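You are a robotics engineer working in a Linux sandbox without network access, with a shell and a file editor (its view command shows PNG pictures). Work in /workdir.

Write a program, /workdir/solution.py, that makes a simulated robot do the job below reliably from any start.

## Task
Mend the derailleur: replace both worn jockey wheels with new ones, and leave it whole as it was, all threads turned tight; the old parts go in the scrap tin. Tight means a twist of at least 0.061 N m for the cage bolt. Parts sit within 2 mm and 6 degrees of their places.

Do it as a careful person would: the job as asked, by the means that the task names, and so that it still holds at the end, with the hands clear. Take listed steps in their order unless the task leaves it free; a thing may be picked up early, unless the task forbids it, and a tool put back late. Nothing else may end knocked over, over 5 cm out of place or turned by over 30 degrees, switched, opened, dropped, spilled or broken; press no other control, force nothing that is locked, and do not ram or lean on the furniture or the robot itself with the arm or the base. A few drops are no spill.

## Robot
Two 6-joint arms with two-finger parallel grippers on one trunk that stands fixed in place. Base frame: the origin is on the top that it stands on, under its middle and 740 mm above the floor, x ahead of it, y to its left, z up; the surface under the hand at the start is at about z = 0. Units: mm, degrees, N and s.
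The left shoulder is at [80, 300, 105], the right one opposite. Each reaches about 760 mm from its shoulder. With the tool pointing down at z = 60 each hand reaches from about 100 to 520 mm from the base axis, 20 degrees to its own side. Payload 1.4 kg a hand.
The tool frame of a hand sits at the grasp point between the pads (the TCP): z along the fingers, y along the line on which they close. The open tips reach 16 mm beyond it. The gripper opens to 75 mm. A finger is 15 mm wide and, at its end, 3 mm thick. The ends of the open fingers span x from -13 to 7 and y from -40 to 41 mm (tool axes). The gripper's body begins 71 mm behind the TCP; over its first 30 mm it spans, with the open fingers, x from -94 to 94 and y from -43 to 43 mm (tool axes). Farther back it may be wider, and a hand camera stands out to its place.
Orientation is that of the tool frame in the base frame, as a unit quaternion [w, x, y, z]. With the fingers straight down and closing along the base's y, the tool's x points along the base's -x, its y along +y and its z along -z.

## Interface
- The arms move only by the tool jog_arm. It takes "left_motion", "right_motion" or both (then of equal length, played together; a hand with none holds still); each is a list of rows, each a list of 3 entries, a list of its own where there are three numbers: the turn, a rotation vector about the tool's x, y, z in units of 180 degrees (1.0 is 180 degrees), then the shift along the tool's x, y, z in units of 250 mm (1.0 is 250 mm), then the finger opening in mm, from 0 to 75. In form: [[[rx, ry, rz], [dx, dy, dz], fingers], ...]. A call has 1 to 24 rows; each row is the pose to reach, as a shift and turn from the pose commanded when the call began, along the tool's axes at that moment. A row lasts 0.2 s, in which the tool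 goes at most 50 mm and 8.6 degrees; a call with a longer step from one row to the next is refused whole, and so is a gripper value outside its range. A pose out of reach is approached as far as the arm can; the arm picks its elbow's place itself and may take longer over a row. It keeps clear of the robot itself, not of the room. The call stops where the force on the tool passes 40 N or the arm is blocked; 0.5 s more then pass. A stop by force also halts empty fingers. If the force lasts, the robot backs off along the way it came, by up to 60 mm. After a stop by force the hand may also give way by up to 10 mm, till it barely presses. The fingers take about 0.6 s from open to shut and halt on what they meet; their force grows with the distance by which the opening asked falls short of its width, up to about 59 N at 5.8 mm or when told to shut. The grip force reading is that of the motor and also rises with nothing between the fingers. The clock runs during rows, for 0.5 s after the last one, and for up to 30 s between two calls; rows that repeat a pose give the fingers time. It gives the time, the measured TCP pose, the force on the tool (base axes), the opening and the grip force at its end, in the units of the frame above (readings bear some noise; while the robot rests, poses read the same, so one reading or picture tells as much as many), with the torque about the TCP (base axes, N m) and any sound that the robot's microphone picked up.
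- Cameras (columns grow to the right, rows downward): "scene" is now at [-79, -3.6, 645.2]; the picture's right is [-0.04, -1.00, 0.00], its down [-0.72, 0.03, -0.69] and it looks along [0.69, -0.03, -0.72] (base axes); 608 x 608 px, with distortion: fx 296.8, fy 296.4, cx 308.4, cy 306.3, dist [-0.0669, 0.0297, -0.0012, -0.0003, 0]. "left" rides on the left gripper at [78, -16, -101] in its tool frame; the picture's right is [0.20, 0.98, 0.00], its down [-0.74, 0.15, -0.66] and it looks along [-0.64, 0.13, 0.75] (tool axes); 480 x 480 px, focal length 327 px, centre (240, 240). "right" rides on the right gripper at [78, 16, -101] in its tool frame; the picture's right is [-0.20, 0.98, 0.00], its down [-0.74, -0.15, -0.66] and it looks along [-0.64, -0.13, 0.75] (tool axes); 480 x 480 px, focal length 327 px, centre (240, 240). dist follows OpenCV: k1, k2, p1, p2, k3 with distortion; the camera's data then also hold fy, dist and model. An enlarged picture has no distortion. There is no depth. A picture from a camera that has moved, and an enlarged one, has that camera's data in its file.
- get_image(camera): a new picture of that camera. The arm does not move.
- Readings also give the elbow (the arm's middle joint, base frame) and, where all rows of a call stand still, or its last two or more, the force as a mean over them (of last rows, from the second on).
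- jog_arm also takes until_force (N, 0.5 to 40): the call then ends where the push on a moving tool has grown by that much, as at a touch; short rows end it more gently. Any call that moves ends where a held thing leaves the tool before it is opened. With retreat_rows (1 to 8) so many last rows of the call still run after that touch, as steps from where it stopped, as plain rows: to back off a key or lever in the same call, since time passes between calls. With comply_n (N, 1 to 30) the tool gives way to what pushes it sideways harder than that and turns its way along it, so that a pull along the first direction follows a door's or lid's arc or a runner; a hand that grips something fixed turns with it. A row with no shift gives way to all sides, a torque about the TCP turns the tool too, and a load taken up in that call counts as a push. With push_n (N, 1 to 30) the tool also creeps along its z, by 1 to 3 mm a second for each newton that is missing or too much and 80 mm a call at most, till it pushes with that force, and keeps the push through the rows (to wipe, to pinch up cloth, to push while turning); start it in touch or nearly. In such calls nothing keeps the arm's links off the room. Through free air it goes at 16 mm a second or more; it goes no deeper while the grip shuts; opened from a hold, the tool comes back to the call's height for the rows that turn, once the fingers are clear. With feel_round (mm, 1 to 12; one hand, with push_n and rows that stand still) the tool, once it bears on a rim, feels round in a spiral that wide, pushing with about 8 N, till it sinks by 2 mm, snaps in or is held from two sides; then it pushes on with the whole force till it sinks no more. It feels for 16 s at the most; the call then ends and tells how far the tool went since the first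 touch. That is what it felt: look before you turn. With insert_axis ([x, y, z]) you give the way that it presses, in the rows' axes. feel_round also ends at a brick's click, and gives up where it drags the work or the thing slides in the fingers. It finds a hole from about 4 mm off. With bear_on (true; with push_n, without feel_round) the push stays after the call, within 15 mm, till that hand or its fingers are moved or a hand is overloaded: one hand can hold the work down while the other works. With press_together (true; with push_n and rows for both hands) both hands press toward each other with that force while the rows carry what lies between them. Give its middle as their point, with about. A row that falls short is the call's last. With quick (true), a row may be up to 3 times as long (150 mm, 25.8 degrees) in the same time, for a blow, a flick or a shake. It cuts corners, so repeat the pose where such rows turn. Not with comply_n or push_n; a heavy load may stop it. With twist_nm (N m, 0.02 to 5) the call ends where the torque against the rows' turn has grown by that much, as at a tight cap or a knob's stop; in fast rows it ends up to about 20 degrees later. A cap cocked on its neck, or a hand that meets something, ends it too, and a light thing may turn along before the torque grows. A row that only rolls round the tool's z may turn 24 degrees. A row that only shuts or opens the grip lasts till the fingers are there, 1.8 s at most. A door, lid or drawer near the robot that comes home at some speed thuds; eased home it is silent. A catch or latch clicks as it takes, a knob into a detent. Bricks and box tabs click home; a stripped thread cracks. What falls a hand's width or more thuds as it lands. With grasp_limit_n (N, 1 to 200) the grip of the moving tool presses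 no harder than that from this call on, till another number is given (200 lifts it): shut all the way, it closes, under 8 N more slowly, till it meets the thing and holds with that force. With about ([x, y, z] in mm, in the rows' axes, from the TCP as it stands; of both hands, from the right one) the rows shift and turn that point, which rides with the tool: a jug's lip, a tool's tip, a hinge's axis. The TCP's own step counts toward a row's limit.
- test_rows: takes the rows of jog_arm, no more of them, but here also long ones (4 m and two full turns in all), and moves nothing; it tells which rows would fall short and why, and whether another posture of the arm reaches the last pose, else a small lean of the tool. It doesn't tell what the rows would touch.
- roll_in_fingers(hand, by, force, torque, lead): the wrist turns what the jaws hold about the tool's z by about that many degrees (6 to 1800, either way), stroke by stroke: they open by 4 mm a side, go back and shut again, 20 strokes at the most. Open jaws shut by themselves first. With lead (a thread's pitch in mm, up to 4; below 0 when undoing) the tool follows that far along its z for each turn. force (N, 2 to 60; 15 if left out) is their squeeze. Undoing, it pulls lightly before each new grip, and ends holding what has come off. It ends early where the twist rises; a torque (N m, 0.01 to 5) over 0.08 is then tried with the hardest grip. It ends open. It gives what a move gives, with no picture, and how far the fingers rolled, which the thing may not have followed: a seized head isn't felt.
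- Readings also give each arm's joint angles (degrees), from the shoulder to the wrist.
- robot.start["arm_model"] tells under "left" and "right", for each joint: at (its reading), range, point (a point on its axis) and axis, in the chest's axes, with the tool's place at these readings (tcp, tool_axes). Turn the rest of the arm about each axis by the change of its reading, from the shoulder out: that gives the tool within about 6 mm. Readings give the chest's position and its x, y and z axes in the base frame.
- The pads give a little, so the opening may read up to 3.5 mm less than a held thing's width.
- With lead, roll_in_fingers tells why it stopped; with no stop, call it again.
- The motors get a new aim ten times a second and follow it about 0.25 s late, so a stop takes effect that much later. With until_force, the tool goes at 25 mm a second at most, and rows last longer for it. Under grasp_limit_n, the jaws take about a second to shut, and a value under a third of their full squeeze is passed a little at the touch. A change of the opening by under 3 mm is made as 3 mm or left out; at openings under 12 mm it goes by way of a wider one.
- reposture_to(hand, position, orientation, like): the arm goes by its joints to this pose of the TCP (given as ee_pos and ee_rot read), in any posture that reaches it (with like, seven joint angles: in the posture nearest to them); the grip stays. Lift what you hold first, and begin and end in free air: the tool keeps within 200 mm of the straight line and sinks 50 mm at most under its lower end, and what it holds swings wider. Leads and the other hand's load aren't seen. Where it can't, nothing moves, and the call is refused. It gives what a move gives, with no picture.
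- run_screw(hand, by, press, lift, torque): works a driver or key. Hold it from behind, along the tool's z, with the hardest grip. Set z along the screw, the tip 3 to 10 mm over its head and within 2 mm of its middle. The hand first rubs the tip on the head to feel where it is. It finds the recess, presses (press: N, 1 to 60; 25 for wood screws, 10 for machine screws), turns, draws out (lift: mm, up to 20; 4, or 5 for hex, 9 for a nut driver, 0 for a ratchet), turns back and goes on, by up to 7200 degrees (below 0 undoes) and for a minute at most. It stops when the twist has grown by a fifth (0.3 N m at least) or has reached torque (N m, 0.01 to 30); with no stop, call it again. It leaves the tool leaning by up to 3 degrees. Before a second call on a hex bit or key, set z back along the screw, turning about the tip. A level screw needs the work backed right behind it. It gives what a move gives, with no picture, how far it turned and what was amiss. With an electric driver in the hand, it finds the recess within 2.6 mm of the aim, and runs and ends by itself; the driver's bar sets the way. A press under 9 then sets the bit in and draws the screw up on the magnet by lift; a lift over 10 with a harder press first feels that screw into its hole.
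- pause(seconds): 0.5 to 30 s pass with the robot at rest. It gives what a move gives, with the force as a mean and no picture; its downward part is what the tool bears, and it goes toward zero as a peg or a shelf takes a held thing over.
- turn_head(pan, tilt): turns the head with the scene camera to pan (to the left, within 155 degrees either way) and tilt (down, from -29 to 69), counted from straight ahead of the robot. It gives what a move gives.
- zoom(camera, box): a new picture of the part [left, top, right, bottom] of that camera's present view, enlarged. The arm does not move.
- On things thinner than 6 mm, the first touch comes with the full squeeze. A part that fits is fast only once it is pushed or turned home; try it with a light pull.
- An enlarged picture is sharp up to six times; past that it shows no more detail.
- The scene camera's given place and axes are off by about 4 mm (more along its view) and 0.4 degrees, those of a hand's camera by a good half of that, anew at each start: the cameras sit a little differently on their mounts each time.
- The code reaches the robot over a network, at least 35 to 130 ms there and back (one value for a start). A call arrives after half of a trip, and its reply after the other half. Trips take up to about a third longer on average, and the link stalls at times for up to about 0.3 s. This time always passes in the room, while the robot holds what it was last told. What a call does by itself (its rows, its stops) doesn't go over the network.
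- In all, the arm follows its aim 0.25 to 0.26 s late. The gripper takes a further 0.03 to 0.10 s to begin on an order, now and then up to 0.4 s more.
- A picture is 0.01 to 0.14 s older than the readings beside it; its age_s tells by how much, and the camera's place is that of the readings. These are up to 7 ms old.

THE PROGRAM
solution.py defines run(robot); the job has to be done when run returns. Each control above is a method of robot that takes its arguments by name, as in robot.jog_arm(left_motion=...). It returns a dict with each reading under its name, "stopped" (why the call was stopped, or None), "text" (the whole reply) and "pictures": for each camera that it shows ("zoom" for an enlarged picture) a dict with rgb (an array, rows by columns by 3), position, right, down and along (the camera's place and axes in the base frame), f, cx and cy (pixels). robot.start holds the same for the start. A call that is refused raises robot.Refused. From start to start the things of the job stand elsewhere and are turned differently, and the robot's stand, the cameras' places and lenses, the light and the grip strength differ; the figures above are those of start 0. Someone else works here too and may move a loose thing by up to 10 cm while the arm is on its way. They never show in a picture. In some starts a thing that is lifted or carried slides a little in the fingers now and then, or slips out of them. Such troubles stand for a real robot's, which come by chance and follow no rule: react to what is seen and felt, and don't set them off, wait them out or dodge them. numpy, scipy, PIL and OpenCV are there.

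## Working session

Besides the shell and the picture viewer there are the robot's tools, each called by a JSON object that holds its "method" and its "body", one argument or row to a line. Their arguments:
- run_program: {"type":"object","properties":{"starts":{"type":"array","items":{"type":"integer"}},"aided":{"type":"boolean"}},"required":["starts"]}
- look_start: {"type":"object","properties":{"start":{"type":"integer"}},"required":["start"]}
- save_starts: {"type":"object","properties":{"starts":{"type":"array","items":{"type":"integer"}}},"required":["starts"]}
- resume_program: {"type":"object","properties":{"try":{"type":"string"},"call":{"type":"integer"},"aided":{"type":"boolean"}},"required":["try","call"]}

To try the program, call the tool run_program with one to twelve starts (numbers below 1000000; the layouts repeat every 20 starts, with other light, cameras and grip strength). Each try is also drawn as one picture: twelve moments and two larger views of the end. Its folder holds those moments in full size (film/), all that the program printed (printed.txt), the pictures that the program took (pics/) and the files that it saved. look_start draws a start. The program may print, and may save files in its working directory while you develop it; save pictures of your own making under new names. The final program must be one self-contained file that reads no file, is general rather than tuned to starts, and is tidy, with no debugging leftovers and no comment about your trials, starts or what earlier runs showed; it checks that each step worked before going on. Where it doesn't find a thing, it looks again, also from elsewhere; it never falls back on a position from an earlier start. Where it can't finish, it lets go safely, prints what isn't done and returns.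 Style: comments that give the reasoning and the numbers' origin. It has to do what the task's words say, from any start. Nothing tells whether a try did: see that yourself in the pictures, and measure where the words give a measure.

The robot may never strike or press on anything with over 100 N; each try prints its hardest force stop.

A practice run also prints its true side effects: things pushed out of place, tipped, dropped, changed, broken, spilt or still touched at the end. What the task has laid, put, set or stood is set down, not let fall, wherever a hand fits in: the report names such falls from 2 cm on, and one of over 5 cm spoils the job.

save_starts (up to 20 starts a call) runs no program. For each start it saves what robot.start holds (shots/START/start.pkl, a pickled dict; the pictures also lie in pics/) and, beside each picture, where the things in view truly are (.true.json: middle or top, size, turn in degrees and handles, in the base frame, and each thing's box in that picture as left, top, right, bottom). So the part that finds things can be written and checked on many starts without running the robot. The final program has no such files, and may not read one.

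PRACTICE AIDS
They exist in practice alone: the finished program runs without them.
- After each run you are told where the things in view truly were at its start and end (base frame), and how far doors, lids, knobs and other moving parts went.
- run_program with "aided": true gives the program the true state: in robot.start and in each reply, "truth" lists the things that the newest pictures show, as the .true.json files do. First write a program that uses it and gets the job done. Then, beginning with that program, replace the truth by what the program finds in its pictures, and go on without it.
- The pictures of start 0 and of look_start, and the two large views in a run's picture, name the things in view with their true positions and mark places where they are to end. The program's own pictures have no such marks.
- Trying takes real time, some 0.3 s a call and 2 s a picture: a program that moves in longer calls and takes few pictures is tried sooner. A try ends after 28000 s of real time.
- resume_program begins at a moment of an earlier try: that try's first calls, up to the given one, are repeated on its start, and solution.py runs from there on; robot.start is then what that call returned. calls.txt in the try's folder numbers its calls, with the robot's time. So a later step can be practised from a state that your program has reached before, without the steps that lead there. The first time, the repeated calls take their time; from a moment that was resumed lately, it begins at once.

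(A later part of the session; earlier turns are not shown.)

```bash
cd /workdir/dev; ls -la; wc -l p*.py devhooks.py; cat build.sh; cat p1_geo.py
```

```text
total 113492
drwxr-xr-x 2 agent agent     4096 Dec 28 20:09 .
drwxr-xr-x 8 agent agent     4096 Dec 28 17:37 ..
-rw-r--r-- 1 agent agent 22234309 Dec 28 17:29 ba.pkl
-rw-r--r-- 1 agent agent     1899 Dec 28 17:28 ba.py
-rw-r--r-- 1 agent agent     1264 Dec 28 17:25 bp.py
-rwxr-xr-x 1 agent agent      170 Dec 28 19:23 build.sh
-rw-r--r-- 1 agent agent     4967 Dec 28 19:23 devhooks.py
-rw-r--r-- 1 agent agent      694 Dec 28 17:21 e1.py
-rw-r--r-- 1 agent agent     2059 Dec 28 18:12 e10.py
-rw-r--r-- 1 agent agent      489 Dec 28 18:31 e10a.py
-rw-r--r-- 1 agent agent     1845 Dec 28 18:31 e11.py
-rw-r--r-- 1 agent agent     2242 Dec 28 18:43 e12.py
-rw-r--r-- 1 agent agent      439 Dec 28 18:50 e12a.py
-rw-r--r-- 1 agent agent     2453 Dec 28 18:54 e13.py
-rw-r--r-- 1 agent agent      570 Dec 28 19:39 e14.py
-rw-r--r-- 1 agent agent      845 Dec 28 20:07 e15.py
-rw-r--r-- 1 agent agent      869 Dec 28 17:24 e2.py
-rw-r--r-- 1 agent agent      398 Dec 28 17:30 e3.py
-rw-r--r-- 1 agent agent      629 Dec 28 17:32 e4.py
-rw-r--r-- 1 agent agent     1086 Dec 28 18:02 e5.py
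-rw-r--r-- 1 agent agent      947 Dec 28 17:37 e5b.py
-rw-r--r-- 1 agent agent     1284 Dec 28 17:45 e6.py
-rw-r--r-- 1 agent agent     1143 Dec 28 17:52 e7.py
-rw-r--r-- 1 agent agent     1369 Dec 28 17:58 e8.py
-rw-r--r-- 1 agent agent     1305 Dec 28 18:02 e9.py
-rw-r--r-- 1 agent agent     7001 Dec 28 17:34 fing.pkl
-rw-r--r-- 1 agent agent     4982 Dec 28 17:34 fing.py
-rw-r--r-- 1 agent agent     2161 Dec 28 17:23 kin.py
-rw-r--r-- 1 agent agent     1777 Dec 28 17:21 lib0.py
-rw-r--r-- 1 agent agent     3749 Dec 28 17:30 lib1.py
-rw-r--r-- 1 agent agent      831 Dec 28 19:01 lib2.py
-rw-r--r-- 1 agent agent      531 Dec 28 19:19 lib3.py
-rw-r--r-- 1 agent agent      541 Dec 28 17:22 mont.py
-rw-r--r-- 1 agent agent     9623 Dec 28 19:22 p1_geo.py
-rw-r--r-- 1 agent agent     6842 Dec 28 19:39 p2_model.py
-rw-r--r-- 1 agent agent    16246 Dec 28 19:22 p3_vis.py
-rw-r--r-- 1 agent agent    15798 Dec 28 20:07 p4_hand.py
-rw-r--r-- 1 agent agent     3534 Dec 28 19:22 p5_bench.py
-rw-r--r-- 1 agent agent    14400 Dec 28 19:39 p6_job.py
-rw-r--r-- 1 agent agent     1113 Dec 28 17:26 t0.py
-rw-r--r-- 1 agent agent 22224943 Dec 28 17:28 t1.pkl
-rw-r--r-- 1 agent agent      913 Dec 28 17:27 t1.py
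-rw-r--r-- 1 agent agent      712 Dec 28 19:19 t10.py
-rw-r--r-- 1 agent agent      614 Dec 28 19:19 t11.py
-rw-r--r-- 1 agent agent      750 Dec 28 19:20 t12.py
-rw-r--r-- 1 agent agent      270 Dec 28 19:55 t13.py
-rw-r--r-- 1 agent agent      478 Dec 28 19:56 t14.py
-rw-r--r-- 1 agent agent     1675 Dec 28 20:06 t15.py
-rw-r--r-- 1 agent agent      641 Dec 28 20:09 t16.py
-rw-r--r-- 1 agent agent     1155 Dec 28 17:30 t2.py
-rw-r--r-- 1 agent agent 71450079 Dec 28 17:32 t3.pkl
-rw-r--r-- 1 agent agent      926 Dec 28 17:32 t3.py
-rw-r--r-- 1 agent agent      734 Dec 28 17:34 t4.py
-rw-r--r-- 1 agent agent     3110 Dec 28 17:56 t5.py
-rw-r--r-- 1 agent agent     1514 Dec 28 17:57 t6.py
-rw-r--r-- 1 agent agent     1352 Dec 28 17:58 t7.py
-rw-r--r-- 1 agent agent      797 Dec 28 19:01 t8.py
-rw-r--r-- 1 agent agent     1143 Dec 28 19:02 t9.py
-rw-r--r-- 1 agent agent    10734 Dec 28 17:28 vis0.py
  226 p1_geo.py
  130 p2_model.py
  290 p3_vis.py
  307 p4_hand.py
   74 p5_bench.py
  302 p6_job.py
   79 devhooks.py
 1408 total
#!/bin/bash
cd /workdir/dev; cat p1_geo.py p2_model.py p3_vis.py p4_hand.py p5_bench.py p6_job.py devhooks.py "$@" > ../solution.py; python3 -m py_compile ../solution.py
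from dataclasses import dataclass

import cv2
import numpy as np
from scipy.linalg import block_diag
from scipy.spatial.transform import Rotation

# ----------------------------------------------------------------------------------------------
# Geometry.  Lengths are in mm.  "Board frame": origin under the job board's middle, on the table
# top; x runs along the board's short side away from the robot, y to the left, z up.
# ----------------------------------------------------------------------------------------------


def vec(*values):
    return np.array(values, float)


def norm(v):
    return float(np.linalg.norm(v))


def turn(rotvec):
    """Rotation matrix of a rotation vector in radians."""
    return cv2.Rodrigues(np.asarray(rotvec, float))[0]


def turn_of(matrix):
    """Rotation vector in radians of a rotation matrix."""
    return Rotation.from_matrix(matrix).as_rotvec()


def about_z(degrees):
    return turn(vec(0, 0, np.radians(degrees)))


def wrap(angle, period=360.0):
    return (angle + period / 2) % period - period / 2


def pointing_down(yaw):
    """Tool axes with the fingers straight down.  At yaw 0 the camera is on the robot's side."""
    return about_z(yaw) @ np.diag([-1.0, 1.0, -1.0])


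class Pose:
    """A rigid transform: the place p and the axes R of one frame in another."""

    def __init__(self, p=(0, 0, 0), R=np.eye(3)):
        self.p, self.R = np.array(p, float), np.array(R, float)

    def __matmul__(self, other):
        return Pose(self.p + self.R @ other.p, self.R @ other.R)

    def __call__(self, points):
        return np.asarray(points, float) @ self.R.T + self.p

    def inverse(self):
        return Pose(-self.R.T @ self.p, self.R.T)

    def shifted(self, x=0.0, y=0.0, z=0.0):
        return Pose(self.p + vec(x, y, z), self.R)

    def stepped(self, step):
        """Shifted by step[:3] and turned by step[3:] about its own place, in the outer axes."""
        return Pose(self.p + step[:3], turn(step[3:]) @ self.R)

    def step_to(self, other):
        return np.r_[other.p - self.p, turn_of(other.R @ self.R.T)]

    @property
    def yaw(self):
        """Heading of the y axis, which is the same for a part and for a tool pointing down."""
        return float(np.degrees(np.arctan2(-self.R[0, 1], self.R[1, 1])))

    @property
    def tilt(self):
        return float(np.degrees(np.arccos(min(1.0, abs(self.R[2, 2])))))


PITCH = 3  # the wrist's pitch among the six joints


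class Arm:
    """Kinematics of one arm from the robot's own description; angles in degrees."""

    JOINTS = [0, 1, 3, 4, 5, 6]  # entry 2 of the description has no axis and no range

    def __init__(self, start, side):
        model, chest = start["arm_model"][side], np.array(start["chest position"])
        self.at = np.array(model["at"])[self.JOINTS]
        self.range = np.array(model["range"])[self.JOINTS]
        self.points = np.array(model["point"])[self.JOINTS] + chest
        axes = np.array(model["axis"])[self.JOINTS]
        self.axes = axes / np.linalg.norm(axes, axis=1)[:, None]
        self.tool = Pose(model["tcp"] + chest, turn(turn_of(np.array(model["tool_axes"]).T)))

    def forward(self, q):
        """The tool's pose, and its shift and turn for each radian of each joint."""
        R, shift, axes, points = np.eye(3), np.zeros(3), [], []
        for axis, point, angle in zip(self.axes, self.points, np.radians(q - self.at)):
            axes.append(R @ axis)
            points.append(R @ point + shift)
            R = R @ turn(axis * angle)
            shift = points[-1] - R @ point
        pose, axes = Pose(shift, R) @ self.tool, np.array(axes)
        return pose, np.vstack([np.cross(axes, pose.p - np.array(points)).T, axes.T])

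    def inverse(self, goal, seed):
        """Joint angles for a pose, whatever their ranges; None beyond the arm's length."""
        q, weight = seed.copy(), vec(1, 1, 1, 200, 200, 200)  # 200 mm: the wrist's length
        for _ in range(40):
            pose, jacobian = self.forward(q)
            error, jacobian = pose.step_to(goal) * weight, jacobian * weight[:, None]
            if norm(error) < 0.01:
                return q
            step = np.degrees(np.linalg.solve(jacobian.T @ jacobian + 10 * np.eye(6), jacobian.T @ error))
            q += step * min(1.0, 25 / np.abs(step).max())
        return None

    def bearing(self, point):
        """Heading in degrees from the arm's first axis to a point."""
        return float(np.degrees(np.arctan2(*(point[:2] - self.points[0, :2])[::-1])))

    def aimed_at(self, pose):
        """Rough joint angles for a pose with the fingers down, to start the search from."""
        bearing = self.bearing(pose.p)
        return vec(bearing * self.axes[0, 2], 20, 85, 70, 90, wrap(pose.yaw - bearing) * np.sign(self.axes[5, 2]))

    def margin(self, q):
        """Degrees left to the nearest end of a joint's range."""
        return float(np.minimum(q - self.range[:, 0], self.range[:, 1] - q).min())


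# What a surface is made of.  VAGUE things hide others but their own outline is not trusted;
# ANY stands for a background that is not known.
MAT, WOOD, DARK, STEEL, GREY, RED, VAGUE, ANY = range(8)


class Solid:
    """A convex prism along its frame's z, with points on its edges for the cameras to find.

    circle (x, y, radius) marks it as a cylinder; holes are such circles, drilled through it.
    """

    def __init__(self, outline, z0, z1, stuff, spacing=None, circle=None, holes=(), pose=Pose()):
        self.outline, self.z0, self.z1, self.stuff = np.array(outline, float), z0, z1, stuff
        self.spacing, self.circle, self.holes, self.pose = spacing, circle, holes, pose
        sides = np.roll(self.outline, -1, 0) - self.outline
        out = np.c_[sides[:, 1], -sides[:, 0]] / np.linalg.norm(sides, axis=1)[:, None]
        self.normals = np.vstack([np.c_[out, np.zeros(len(out))], [[0, 0, 1], [0, 0, -1]]]) @ pose.R.T
        self.offsets = np.r_[(out * self.outline).sum(1), z1, -z0] + self.normals @ pose.p

    def at(self, pose):
        return Solid(self.outline, self.z0, self.z1, self.stuff, self.spacing, self.circle, self.holes, pose @ self.pose)

    def edges(self, eye):
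        """Points on the edges, and the edges' directions there."""
        points, ways = [np.zeros((0, 3))], [np.zeros((0, 3))]
        levels = [] if self.spacing is None else {self.z0, self.z1}

        def line(a, b):
            count = int(norm(b - a) / self.spacing)
            points.append(a + np.outer((np.arange(count) + 0.8) / (count + 0.6), b - a))
            ways.append(np.tile((b - a) / (norm(b - a) + 1e-9), (count, 1)))

        def rim(x, y, radius, z):
            out = ring(0, 0, 1, int(2 * np.pi * radius / self.spacing))
            points.append(np.c_[(x, y) + radius * out, np.full(len(out), z)])
            ways.append(np.c_[-out[:, 1], out[:, 0], np.zeros(len(out))])

        for z in levels:
            for circle in [*self.holes, self.circle] if self.circle else self.holes:
                rim(*circle, z)
            for a, b in [] if self.circle else zip(self.outline, np.roll(self.outline, -1, 0)):
                line(np.r_[a, z], np.r_[b, z])
        if levels:
            feet = self.outline
            if self.circle:  # a cylinder's flanks are the two lines where the sight grazes it
                sight = self.pose.inverse()(eye)[:2] - self.circle[:2]
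                angles = np.arctan2(sight[1], sight[0]) + vec(-1, 1) * np.arccos(min(1.0, self.circle[2] / norm(sight)))
                feet = self.circle[:2] + self.circle[2] * np.c_[np.cos(angles), np.sin(angles)]
            for foot in feet:
                line(np.r_[foot, self.z0], np.r_[foot, self.z1])
        return self.pose(np.vstack(points)), np.vstack(ways) @ self.pose.R.T

    def hit(self, eye, rays):
        """How far each ray goes till it meets the solid; infinite where it passes."""
        slope = rays @ self.normals.T
        slope[slope == 0] = 1e-12
        crossing = (self.offsets - self.normals @ eye) / slope
        enter, leave = np.where(slope < 0, crossing, -np.inf).max(1), np.where(slope > 0, crossing, np.inf).min(1)
        meets = (enter > 0) & (enter <= leave + 1e-6)
        if self.holes:
            holes = np.array(self.holes)
            ends = self.pose.inverse()(eye + rays * np.array([enter, leave])[..., None])
            meets &= ~(np.linalg.norm(ends[:, :, None, :2] - holes[:, :2], axis=3) < holes[:, 2]).all(0).any(1)
        return np.where(meets, enter, np.inf)

    def clearance(self, points):
        """About how far the nearest of the points is outside of the solid."""
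        return float((points @ self.normals.T - self.offsets).max(1).min())


def ring(x, y, radius, count):
    angles = np.arange(count) * 2 * np.pi / count
    return np.c_[x + radius * np.cos(angles), y + radius * np.sin(angles)]


def box(x0, x1, y0, y1, z0, z1, stuff, spacing=None):
    return Solid([(x0, y0), (x1, y0), (x1, y1), (x0, y1)], z0, z1, stuff, spacing)


def cylinder(x, y, radius, z0, z1, stuff, spacing=None, holes=()):
    # 20 sides, 0.6 % larger so that they straddle the circle.
    return Solid(ring(x, y, 1.006 * radius, 20), z0, z1, stuff, spacing, (x, y, radius), holes)


def first_hit(solids, eye, rays, beyond):
    """For each ray: how far it goes, and what it meets."""
    reaches = np.array([np.full(len(rays), 1e9)] + [solid.hit(eye, rays) for solid in solids])
    return reaches.min(0), np.array([beyond] + [solid.stuff for solid in solids])[reaches.argmin(0)]


def placed(solids, pose):
    return [solid.at(pose) for solid in solids]
```

```bash
cd /workdir/dev; cat p2_model.py
```

```text
# ----------------------------------------------------------------------------------------------
# The job board and the parts.
# ----------------------------------------------------------------------------------------------
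MAT_Z, MAT_HALF = 9.0, (135, 280)
FIXTURES = [
    box(-134.8, 134.8, -280, 280, MAT_Z - 0.01, MAT_Z, MAT, 9),
    box(-63.7, -16.3, -62.0, -18.3, MAT_Z, 42.4, WOOD, 3),   # block under the cage's end
    box(-53.1, -41.7, 50.1, 77.9, MAT_Z, 30.6, WOOD, 3),     # four cheeks round the derailleur
    box(-3.4, 43.7, 77.5, 91.3, MAT_Z, 30.6, WOOD, 3),
    box(-3.4, 43.7, 36.6, 50.2, MAT_Z, 30.6, WOOD, 3),
    box(81.0, 92.6, 37.8, 65.7, MAT_Z, 30.6, WOOD, 3),
    box(69.5, 100.8, -126.2, -94.5, MAT_Z, 48.6, WOOD, 3),   # the driver's stand
    box(-101.8, -88.2, -140.8, -89.5, MAT_Z, 26.8, WOOD, 3),  # holder for the bolts
    box(-103.2, -65.0, -202.9, -195.8, MAT_Z, 20.8, WOOD, 3),  # two rails for the plate
    box(-103.2, -65.0, -234.7, -228.0, MAT_Z, 20.8, WOOD, 3),
    cylinder(90, 150, 8.8, MAT_Z, 21, WOOD, 3),              # four pegs for wheels
    cylinder(90, 215, 8.8, MAT_Z, 21, WOOD, 3),
    cylinder(-70, 145, 8.8, MAT_Z, 21, WOOD),
    cylinder(-70, 230, 8.8, MAT_Z, 21, WOOD),
]
DERAILLEUR = [
    cylinder(-26, 64, 14.7, MAT_Z, 44.4, DARK, 3),           # the cage's pivot
    box(-14, 48, 50.5, 77.4, MAT_Z, 37, DARK),               # the link and its steel cover
    box(-7.6, 43, 54.2, 73.8, 37, 37.7, STEEL, 3),
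    box(42, 80, 37, 77, MAT_Z, 48, VAGUE),                   # hanger end and barrel adjuster
    box(46, 72, 70, 100, 18, 36, VAGUE),
    box(-53, -27, -49, 60, 41, 46, VAGUE),                   # inner cage plate
]
DRIVER = [box(76, 94, -150, -70, 114, 134, VAGUE), cylinder(85, -110, 6, 49, 114, VAGUE)]
BEHIND = [box(180, 500, -240, 240, 0, 300, VAGUE)]           # the leaflet stands there
POSTS, POST_TOP = [vec(-40, -36), vec(-40, 36)], 56.0
PEGS, PEG_TOP = [vec(-70, 145), vec(-70, 230)], 21.0
HOLES, HOLDER_TOP = [vec(-95, -129), vec(-95, -101)], 27.0
RAILS, RAIL_TOP = vec(-84, -215), 21.0

TIN_HALF, TIN_HEIGHT, TIN_FLOOR = (62.5, 50), 26.0, 4.0
# The tin's walls mirror the mat, so only its rim is sought.
TIN = [Solid([(62.5, -44), (62.5, 44), (56.5, 50), (-56.5, 50), (-62.5, 44), (-62.5, -44), (-56.5, -50), (56.5, -50)],
             TIN_HEIGHT + 1, TIN_HEIGHT + 1, GREY, 3)]
TIN_WALLS = [box(*sides, 0, TIN_HEIGHT, VAGUE)
             for sides in ((-63, -59, -50, 50), (59, 63, -50, 50), (-63, 63, -50, -46), (-63, 63, 46, 50))]
TIN_HULL = [box(-66, 66, -54, 54, 0, TIN_HEIGHT + 2, VAGUE)]


def wheel_shape(stuff, hub, tip):
    """A jockey wheel of eleven teeth, about its middle; tip is a tooth's end (radius, half width)."""
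    tooth = Solid([(17.9, -3.9), (tip[0], -tip[1]), tip, (17.9, 3.9)], -1.1, 1.1, stuff, 1.5)
    holes = [(x, y, 2.25) for x, y in ring(0, 0, 14.25, 11)]
    return [cylinder(0, 0, 18.4, -1.1, 1.1, stuff, 1.5, holes), cylinder(0, 0, 10.6, -4, 3.7, hub, 1.5),
            *[tooth.at(Pose(R=about_z(k * 360 / 11))) for k in range(11)]]


def plate_shape():
    """The cage plate, about the middle of its top.  Steel mirrors the room, so only that face is sought."""
    solids = [box(-7.75, 7.75, -30, 30, 0, 0, STEEL, 1.5), box(-7, 7, -30, 30, -3, -0.2, VAGUE)]
    for end in (-36, 36):
        solids += [cylinder(0, end, 11.9, 0, 0, STEEL, 1.0, [(0, end, 2.95)]),
                   cylinder(0, end, 11, -4, -3, VAGUE, holes=[(0, end, 9)])]
    return solids


POST = [cylinder(0, 0, 4.2, -0.3, -0.3, STEEL, 0.5), cylinder(0, 0, 2.35, -0.29, -0.29, DARK, 0.4)]


@dataclass(eq=False)
class Kind:
    """What parts of one sort share."""
    shape: list      # solids whose edges the cameras seek
    hull: list       # plain solids that stand for it as an obstacle
    radius: float
    top: float       # heights over its origin: of its top, and of the fingertips that take it
    tips: float
    width: float     # what the fingers read when they hold it
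    opening: float
    squeeze: float
    turns: tuple = (0,)


TEETH = tuple(range(-16, 17, 4))  # a wheel looks the same every 32.7 degrees
DISC = [cylinder(0, 0, 26, -1.5, 1.5, VAGUE), cylinder(0, 0, 12, -4, 4, VAGUE)]
NEW = Kind(wheel_shape(RED, STEEL, (25.0, 0.95)), DISC, 26, 4, -3.2, 47, 62, 40, TEETH)
WORN = Kind(wheel_shape(DARK, DARK, (24.4, 0.1)), DISC, 26, 4, -3.0, 46.5, 62, 40, TEETH)
PLATE = Kind(plate_shape(), [box(-9, 9, -30, 30, -4, 0.5, VAGUE), *[cylinder(0, y, 13, -4, 0.5, VAGUE) for y in (-36, 36)]],
             48, 0, -5.0, 15.2, 30, 40, tuple(range(-14, 15, 2)))
# An M5 bolt, about its tip: 8 mm of thread under a head 5 mm high.
BOLT = Kind([cylinder(0, 0, 2.45, 0.3, 8, STEEL, 0.5), cylinder(0, 0, 4.25, 8, 12.7, STEEL, 0.5)],
            [cylinder(0, 0, 5, 0, 13, VAGUE)], 8, 13, 9.4, 6.8, 19, 30)


@dataclass(eq=False)
class Part:
    name: str
    kind: Kind
    pose: Pose  # where it was last seen or set down


# ----------------------------------------------------------------------------------------------
# The hand, in tool axes.
# ----------------------------------------------------------------------------------------------
TIP_Z = 15.0
HAND_F = 327.0  # a hand camera's focal length in px
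# Straight stretches of one finger's outline, y counted outward from its pad: (from, to, points,
# the side on which the background lies).
FINGER_LINES = [((6.06, 3.41, 11), (5.95, 7.39, -11), 12, 1), ((6.07, 10.71, -20), (5.92, 21.72, -46), 14, 1),
                ((-9.96, 0, 10), (-46.69, 0, -40), 20, -1)]
FINGER_TIP = [(6, 0, 15), (6, 3, 15), (-7, 0, 15), (-7, 3, 15)]
FINGER_KNEE = [(6, 0, -15), (6, 8.5, -15), (-28, 0, -15), (-28, 8.5, -15)]
FINGER_ROOT = [(6, 0, -66), (6, 25, -52), (6, 28, -70), (-62, 0, -62), (-62, 25, -62)]
PALM = [(x, y, z) for x in (14, -90) for y in (-75, 75) for z in (-70, -100)]


def hand_outline(opening):
    """Points on the fingers and on the gripper's body, to keep them clear of things."""
    def frame(x0, x1, y0, y1, z, spacing):
        xs, ys = (np.linspace(a, b, int((b - a) / spacing) + 2) for a, b in ((x0, x1), (y0, y1)))
        return [(x, y, z) for x in xs for y in ys]

    finger = [point for z in (15, 10, 5, 0, -5, -10, -20, -35, -50, -65)
              for point in frame(-7 + 0.7 * (z - 15), 6, 0, np.interp(z, (-52, -15, 15), (25, 8.5, 3)), z, 4 if z > -15 else 12)]
    finger = np.array(finger) + vec(0, opening / 2, 0)
    return np.vstack([finger, finger * vec(1, -1, 1), *[frame(-94, 94, -43, 43, z, 15) for z in (-71, -90, -110, -130)]])


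def nominal_mount(side):
    """A hand camera's pose in its tool frame, as the robot's data sheet gives it."""
    s = 1 if side == "right" else -1
    axes = np.array([(-0.2039 * s, 0.979, 0), (-0.7398, -0.1537 * s, -0.6551), (-0.6413, -0.1339 * s, 0.7555)])
    return Pose((77.7, 16 * s, -100.7), turn(turn_of(axes.T)))
```

```bash
cd /workdir/dev; cat p3_vis.py
```

```text
# ----------------------------------------------------------------------------------------------
# Seeing: a model's edges are drawn into a picture, and its pose is bent till they lie on the
# picture's own edges.
# ----------------------------------------------------------------------------------------------
EITHER_WAY = np.full(3, np.nan)  # a mix for an edge whose colours are not known
# A surface's tint is its red-to-green ratio over that of the mat; it is the same in any light.
GREY_TINT, WOOD_TINT = 1.19, 1.41


def rise_in(change, mixes):
    """How much of a change in colour goes the way that an edge should."""
    known = (change * mixes).sum(-1)
    return np.where(np.isnan(known), 0.6 * np.linalg.norm(change, axis=-1), known)


class View:
    """A picture without distortion, the camera's pose, and the part of it that fingers hide."""

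    def __init__(self, picture, camera, mat_ratio=None):
        self.rgb, self.camera = picture["rgb"], camera
        self.f, self.centre = picture["f"], vec(picture["cx"], picture["cy"]) - 0.5
        self.size = np.array(self.rgb.shape[1::-1])
        self.hidden = np.zeros(self.rgb.shape[:2], bool)
        self._smooth = {}
        # The mat's red-to-green ratio takes the light's colour out of what follows.  Nothing else
        # of any size is as green, so it is the lowest ratio that a fiftieth of a wide view has.
        pixels = cv2.resize(self.rgb, (120, 120), interpolation=cv2.INTER_AREA).reshape(-1, 3).astype(float)
        ratios = (pixels[:, 0] / (pixels[:, 1] + 1))[(pixels[:, 1] > 30) & (pixels.max(1) < 240)]
        self.mat_ratio = mat_ratio or float(np.median(ratios[ratios < np.percentile(ratios, 2) + 0.07]))

    def smooth(self, sigma):
        if sigma not in self._smooth:
            self._smooth[sigma] = cv2.GaussianBlur(self.rgb.astype(np.float32), (0, 0), sigma)
        return self._smooth[sigma]

    def project(self, points):
        local = self.camera.inverse()(points)
        return local[..., :2] / np.maximum(local[..., 2:], 1.0) * self.f + self.centre

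    def depth(self, points):
        return (points - self.camera.p) @ self.camera.R[:, 2]

    def rays(self, pixels):
        pixels = np.atleast_2d(pixels)
        return np.c_[(pixels - self.centre) / self.f, np.ones(len(pixels))] @ self.camera.R.T

    def on_level(self, pixels, z):
        rays = self.rays(pixels)
        return self.camera.p + rays * (z - self.camera.p[2]) / rays[:, 2:]

    def shows(self, pixels):
        inside = ((pixels > 3) & (pixels < self.size - 4)).all(-1)
        index = np.clip(pixels, 0, self.size - 1).astype(int)
        return inside & ~self.hidden[index[..., 1], index[..., 0]]

    def sample(self, pixels, sigma):
        pixels = pixels.astype(np.float32)
        return cv2.remap(self.smooth(sigma), pixels[..., 0], pixels[..., 1], cv2.INTER_LINEAR,
                         borderMode=cv2.BORDER_REPLICATE)

    def colours(self, points, others=()):
        """Tint and green level at a grid of points; NaN where unseen or where one of others shows."""
        pixels = self.project(points)
        colours = self.sample(pixels, 0.9)
        seen = self.shows(pixels) & (self.depth(points) > 30)
        seen[seen] = first_hit(others, self.camera.p, points[seen] - self.camera.p, ANY)[1] == ANY
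        return np.where(seen, [colours[..., 0] / (colours[..., 1] + 1) / self.mat_ratio, colours[..., 1]], np.nan)

    def hide_fingers(self, tool, opening):
        mask = np.zeros(self.hidden.shape, np.uint8)
        pieces = [(np.array(piece) + vec(0, opening / 2, 0)) * vec(1, sign, 1)
                  for piece in (FINGER_TIP + FINGER_KNEE, FINGER_KNEE + FINGER_ROOT) for sign in (1, -1)]
        for piece in pieces + [PALM]:
            corners = np.round(self.project(tool(piece))).astype(np.int32)
            cv2.fillConvexPoly(mask, cv2.convexHull(corners), 1)
        grow = 11  # px: the width of the blur
        self.hidden = cv2.dilate(mask, cv2.getStructuringElement(cv2.MORPH_ELLIPSE, (grow, grow))) > 0

    def contrast(self):
        """For each pair of stuffs, the mix of R, G and B that rises from the first to the second."""
        warm = 1.5 * vec(1, -self.mat_ratio, 0)  # zero on the mat, in light and in shadow alike
        table = np.zeros((ANY + 1, ANY + 1, 3))
        for a, b, mix in [(MAT, WOOD, warm), (DARK, WOOD, warm), (DARK, MAT, vec(0, 1, 0)),
                          (DARK, STEEL, vec(0.3, 0.4, 0.3)), (MAT, STEEL, vec(1, -0.4 * self.mat_ratio, 0)),
                          (RED, STEEL, vec(-0.6, 1, 0)), (MAT, RED, warm), (STEEL, WOOD, vec(1, 0, -1)),
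                          (MAT, GREY, 2 * warm), (GREY, WOOD, 3 * vec(1, -GREY_TINT * self.mat_ratio, 0)),
                          (ANY, RED, vec(0.6, -0.8, 0)), (DARK, ANY, vec(0, 1, 0)), (ANY, STEEL, EITHER_WAY)]:
            table[a, b], table[b, a] = mix, -mix
        return table

    def across(self, points, ways):
        """Where edge points fall in the picture, and the directions across their edges."""
        pixels = self.project(points)
        along = self.project(points + 0.1 * ways) - pixels
        length = np.linalg.norm(along, axis=1) + 1e-9
        return pixels, np.c_[-along[:, 1], along[:, 0]] / length[:, None], length

    def expected_edges(self, solids, others=(), beyond=WOOD):
        """The solids' edge points that should show as a border between two known stuffs."""
        found = [solid.edges(self.camera.p) for solid in solids]
        points, ways = np.vstack([f[0] for f in found]), np.vstack([f[1] for f in found])
        pixels, normals, length = self.across(points, ways)
        depth = self.depth(points)
        keep = (depth > 30) & self.shows(pixels) & (length * depth > 0.03 * self.f)  # not seen end on
        points, pixels, normals, depth = points[keep], pixels[keep], normals[keep], depth[keep]
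        gap = 2.5 * max(1.0, self.f / 500)  # both stuffs must reach this far, in px
        probes = np.vstack([pixels + step * normals for step in (0, -0.4 * gap, 0.4 * gap, -gap, gap)])
        reach, stuff = first_hit([*solids, *others], self.camera.p, self.rays(probes), beyond)
        reach, stuff = reach.reshape(5, -1), stuff.reshape(5, -1)
        mixes = self.contrast()[stuff[1], stuff[2]]
        keep = (reach[0] > depth - 1) & (stuff[1] == stuff[3]) & (stuff[2] == stuff[4]) & mixes.any(1)
        return points[keep], normals[keep], mixes[keep]

    def seek_edges(self, points, normals, mixes, reach):
        """Along each normal, the steepest rise within reach px: its place and its steepness."""
        pixels, steps = self.project(points), np.arange(-reach - 0.5, reach + 0.75, 0.5)
        lines = pixels[:, None] + steps[:, None] * normals[:, None]
        along = np.c_[normals[:, 1], -normals[:, 0]][:, None]
        colours = sum(self.sample(lines + side * along, 1.5 if reach > 5 else 0.9) for side in (-1.5, 0, 1.5)) / 3
        rise, steps, rows = rise_in(colours[:, 2:] - colours[:, :-2], mixes[:, None]), steps[1:-1], np.arange(len(points))
        best = np.argmax(rise * (1 - 0.5 * (steps / reach) ** 2), 1)  # the nearer of two is favoured
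        for _ in range(3):
            best = np.clip(best, 1, len(steps) - 2)
            best += np.argmax([rise[rows, best + k] for k in (-1, 0, 1)], 0) - 1
        best = np.clip(best, 1, len(steps) - 2)
        a, b, c = (rise[rows, best + k] for k in (-1, 0, 1))
        offset = steps[best] + 0.5 * np.clip((a - c) / np.minimum(2 * (a - 2 * b + c), -1e-6), -1, 1)
        peak = (b >= a) & (b >= c) & (b > 1.2)  # grey levels a px; less than that is grain
        return pixels + offset[:, None] * normals, np.where(peak, b, 0.0)

    def slopes(self, points, normals, about):
        """Px that each point moves across its edge for a shift, and a turn about a place, of the model."""
        local = self.camera.inverse()(points)
        shift = np.c_[normals, -(normals * local[:, :2]).sum(1) / local[:, 2]] * self.f / local[:, 2:]
        shift = shift @ self.camera.R.T
        return np.c_[shift, np.cross(points - about, shift)]

    def support(self, points, normals, mixes, sigma):
        """For each of many placings of the same edge points, how well the picture bears it out."""
        pixels = self.project(points)
        rise = self.sample(pixels + sigma / 2 * normals, sigma) - self.sample(pixels - sigma / 2 * normals, sigma)
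        return (np.clip(rise_in(rise, mixes) / 8, -0.3, 1) * self.shows(pixels)).sum(-1)


class Fit:
    """A fitted pose, the edge points that bore it out, and what they told (an inverse covariance)."""

    def __init__(self, pose, agreeing=0, expected=0, information=np.zeros((6, 6))):
        self.pose, self.agreeing, self.information = pose, agreeing, information
        self.share = agreeing / max(expected, 1)


def fit_edges(view, guess, spread, edges_at, reaches, moves_camera, start=None):
    """Robust Gauss-Newton fit of the camera's or a part's pose; spread is the guess's covariance."""
    pose, stiffness = start or guess, np.linalg.inv(spread)
    fit = Fit(pose)
    for reach in reaches:
        if moves_camera:
            view.camera = pose
        points, normals, mixes = edges_at(pose)
        if len(points) < 6:
            return Fit(pose)
        found, steepness = view.seek_edges(points, normals, mixes, reach)
        own = pose.inverse()(points)
        for round_ in range(5):
            if moves_camera:
                view.camera = pose
            else:
                points = pose(own)
            misses = ((found - view.project(points)) * normals).sum(1)
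            slopes = view.slopes(points, normals, pose.p) * (-1 if moves_camera else 1)
            weights = np.clip(steepness / 5, 0, 1) / (1 + (misses / max(reach / (2 + round_), 0.6)) ** 2) ** 2
            information = slopes.T @ (slopes * weights[:, None])
            pull = slopes.T @ (weights * misses) - stiffness @ guess.step_to(pose)
            pose = pose.stepped(np.linalg.solve(information + stiffness, pull))
        agree = (steepness > 0) & (np.abs(misses) < max(1.0, view.f / 600))
        fit = Fit(pose, int(agree.sum()), len(points), information)
        fit.pixels, fit.agree = view.project(points), agree  # DEV
    if moves_camera:
        view.camera = pose
    return fit


def spread_of(shift, degrees):
    """Covariance of a pose from the spreads of its shift and its turn (a number or one for each axis)."""
    return np.diag(np.r_[np.ones(3) * shift, np.ones(3) * np.radians(degrees)] ** 2)


def find_camera(view, solids, others, spread, lost):
    """The camera's pose over the board.  When lost, turns of up to 8 degrees are searched first."""
    guess = start = view.camera
    if lost:
        points, normals, mixes = view.expected_edges(solids, others)
        if len(points) < 20:
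            return Fit(guess)
        pick = np.linspace(0, len(points) - 1, min(len(points), 200)).astype(int)
        nod = np.arange(-8, 8.1, 0.6)
        turns = Rotation.from_rotvec([(a, b, c) for a in nod for b in nod for c in range(-6, 7, 2)], degrees=True)
        turns = turns.as_matrix()
        local = np.einsum("nj,vjk->vnk", guess.inverse()(points[pick]), turns)
        best = np.argmax(view.support(guess(local), normals[pick], mixes[pick], 3.0))
        start = Pose(guess.p, guess.R @ turns[best])
    reaches = (14, 10, 7, 4, 3) if lost else (9, 5, 3)
    return fit_edges(view, guess, spread, lambda pose: view.expected_edges(solids, others), reaches, True, start)


def find_part(view, shape, guess, spread, others=(), turns=(0,), wide=None, beyond=ANY):
    """A part's pose in the board frame.  Level shifts of up to wide mm and the given turns about
    its own axis are searched first; spread is how far it may then be bent from there."""
    def edges_at(pose):
        return view.expected_edges(placed(shape, pose), others, beyond)

    size = view.f / max(30.0, float(view.depth(guess.p)))  # px to a mm
    start, best = guess, 0.0
    for angle in turns if wide else ():
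        turned = guess @ Pose(R=about_z(angle))
        points, normals, mixes = edges_at(turned)
        if len(points) >= 6:
            pick = np.linspace(0, len(points) - 1, min(len(points), 120)).astype(int)
            step = max(wide / 12, 2 / size)
            grid = np.arange(-wide, wide + step / 2, step)
            shifts = np.array([(x, y, 0) for x in grid for y in grid])
            scores = view.support(points[pick] + shifts[:, None], normals[pick], mixes[pick], round(0.7 * step * size, 1))
            if scores.max() / len(pick) > best:
                start, best = turned.shifted(*shifts[scores.argmax()]), scores.max() / len(pick)
    return fit_edges(view, Pose(guess.p, start.R), spread, edges_at, (9, 5, 3), False, start)


def level_grid(xs, ys, z, step):
    """Points on a level; rows go along x and columns along y."""
    x, y = np.meshgrid(np.arange(*xs, step), np.arange(*ys, step), indexing="ij")
    return np.dstack([x, y, np.full(x.shape, float(z))])


def find_rectangle(grid, evidence, half, band):
    """The place and heading of the rectangle that best holds the evidence for it (1) and keeps that
    against it (-1) in a band round it."""
    step = grid[1, 0, 0] - grid[0, 0, 0]
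    reach = int(norm(np.add(half, band)) / step) + 1
    around = level_grid((-reach, reach + 1), (-reach, reach + 1), 0, 1) * step
    evidence, best = np.pad(evidence.astype(np.float32), reach), (-np.inf, None)
    for yaw in range(-90, 90, 3):
        outside = (np.abs(around @ about_z(yaw))[..., :2] - half).max(2)
        stencil = np.select([outside < 0, outside < band], [1, -1]).astype(np.float32)
        _, score, _, (column, row) = cv2.minMaxLoc(cv2.matchTemplate(evidence, stencil, cv2.TM_CCORR))
        if score > best[0]:
            best = score, Pose((*grid[row, column, :2], 0), about_z(yaw))
    return best[1]


def find_board(view):
    """Fit of the board's pose in the frame that the view's camera is given in."""
    grid = level_grid((0, 750), (-600, 600), MAT_Z, 5)  # all that the arms reach
    tint = view.colours(grid)[0]
    rough = find_rectangle(grid, 1.0 * (np.abs(tint - 1) < 0.08) - (tint > WOOD_TINT - 0.1), MAT_HALF, 25)
    fits = [find_part(view, FIXTURES + DERAILLEUR, rough @ Pose(R=about_z(yaw)), spread_of((15, 15, 5), (0.5, 0.5, 3)),
                      DRIVER, beyond=WOOD) for yaw in (0, 180)]
    return max(fits, key=lambda fit: fit.agreeing)


def find_tin(view, others):
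    """Fit of the scrap tin's pose: the one large grey rectangle on or beside the board."""
    grid = level_grid((-190, 170), (-340, 340), MAT_Z + TIN_HEIGHT, 4)
    off = np.abs(view.colours(grid, others)[0] - GREY_TINT)
    rough = find_rectangle(grid, 1.0 * (off < 0.07) - (off > 0.13), TIN_HALF, 16).shifted(z=MAT_Z)
    return find_part(view, TIN, rough, spread_of((8, 8, 0.3), (0.1, 0.1, 6)), [FIXTURES[0], *others],
                     (-6, 0, 6), 16, WOOD)


def find_mount(picture, side, opening):
    """A hand camera's true pose in its tool frame, from the outline of the open fingers."""
    guess, points, ways, outward = nominal_mount(side), [], [], []
    for sign in (1, -1):
        for a, b, count, background in FINGER_LINES:
            a, b = ((vec(*end) + vec(0, opening / 2, 0)) * vec(1, sign, 1) for end in (a, b))
            points += list(np.linspace(a, b, count))
            ways += [(b - a) / norm(b - a)] * count
            outward += [vec(0, sign * background, 0)] * count
    view, points = View(picture, guess), np.array(points)
    pixels, normals, _ = view.across(points, np.array(ways))
    normals *= np.sign(((view.project(points + outward) - pixels) * normals).sum(1))[:, None]
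    mixes = np.tile((0.5, 0.5, 0.0), (len(points), 1))  # the fingers are darker than all behind them
    # The mounts differ by about 2 mm and a quarter of a degree; four times that is searched.
    grid = np.arange(-8, 8.1, 1.0)
    shifts = np.array([(a, b, c) for a in grid for b in grid for c in grid])
    best = shifts[np.argmax(view.support(points - shifts[:, None], normals, mixes, 2.0))]
    return fit_edges(view, guess, spread_of(2.5, 0.25), lambda pose: (points, normals, mixes), (6, 4, 3), True,
                     guess.shifted(*best))
```

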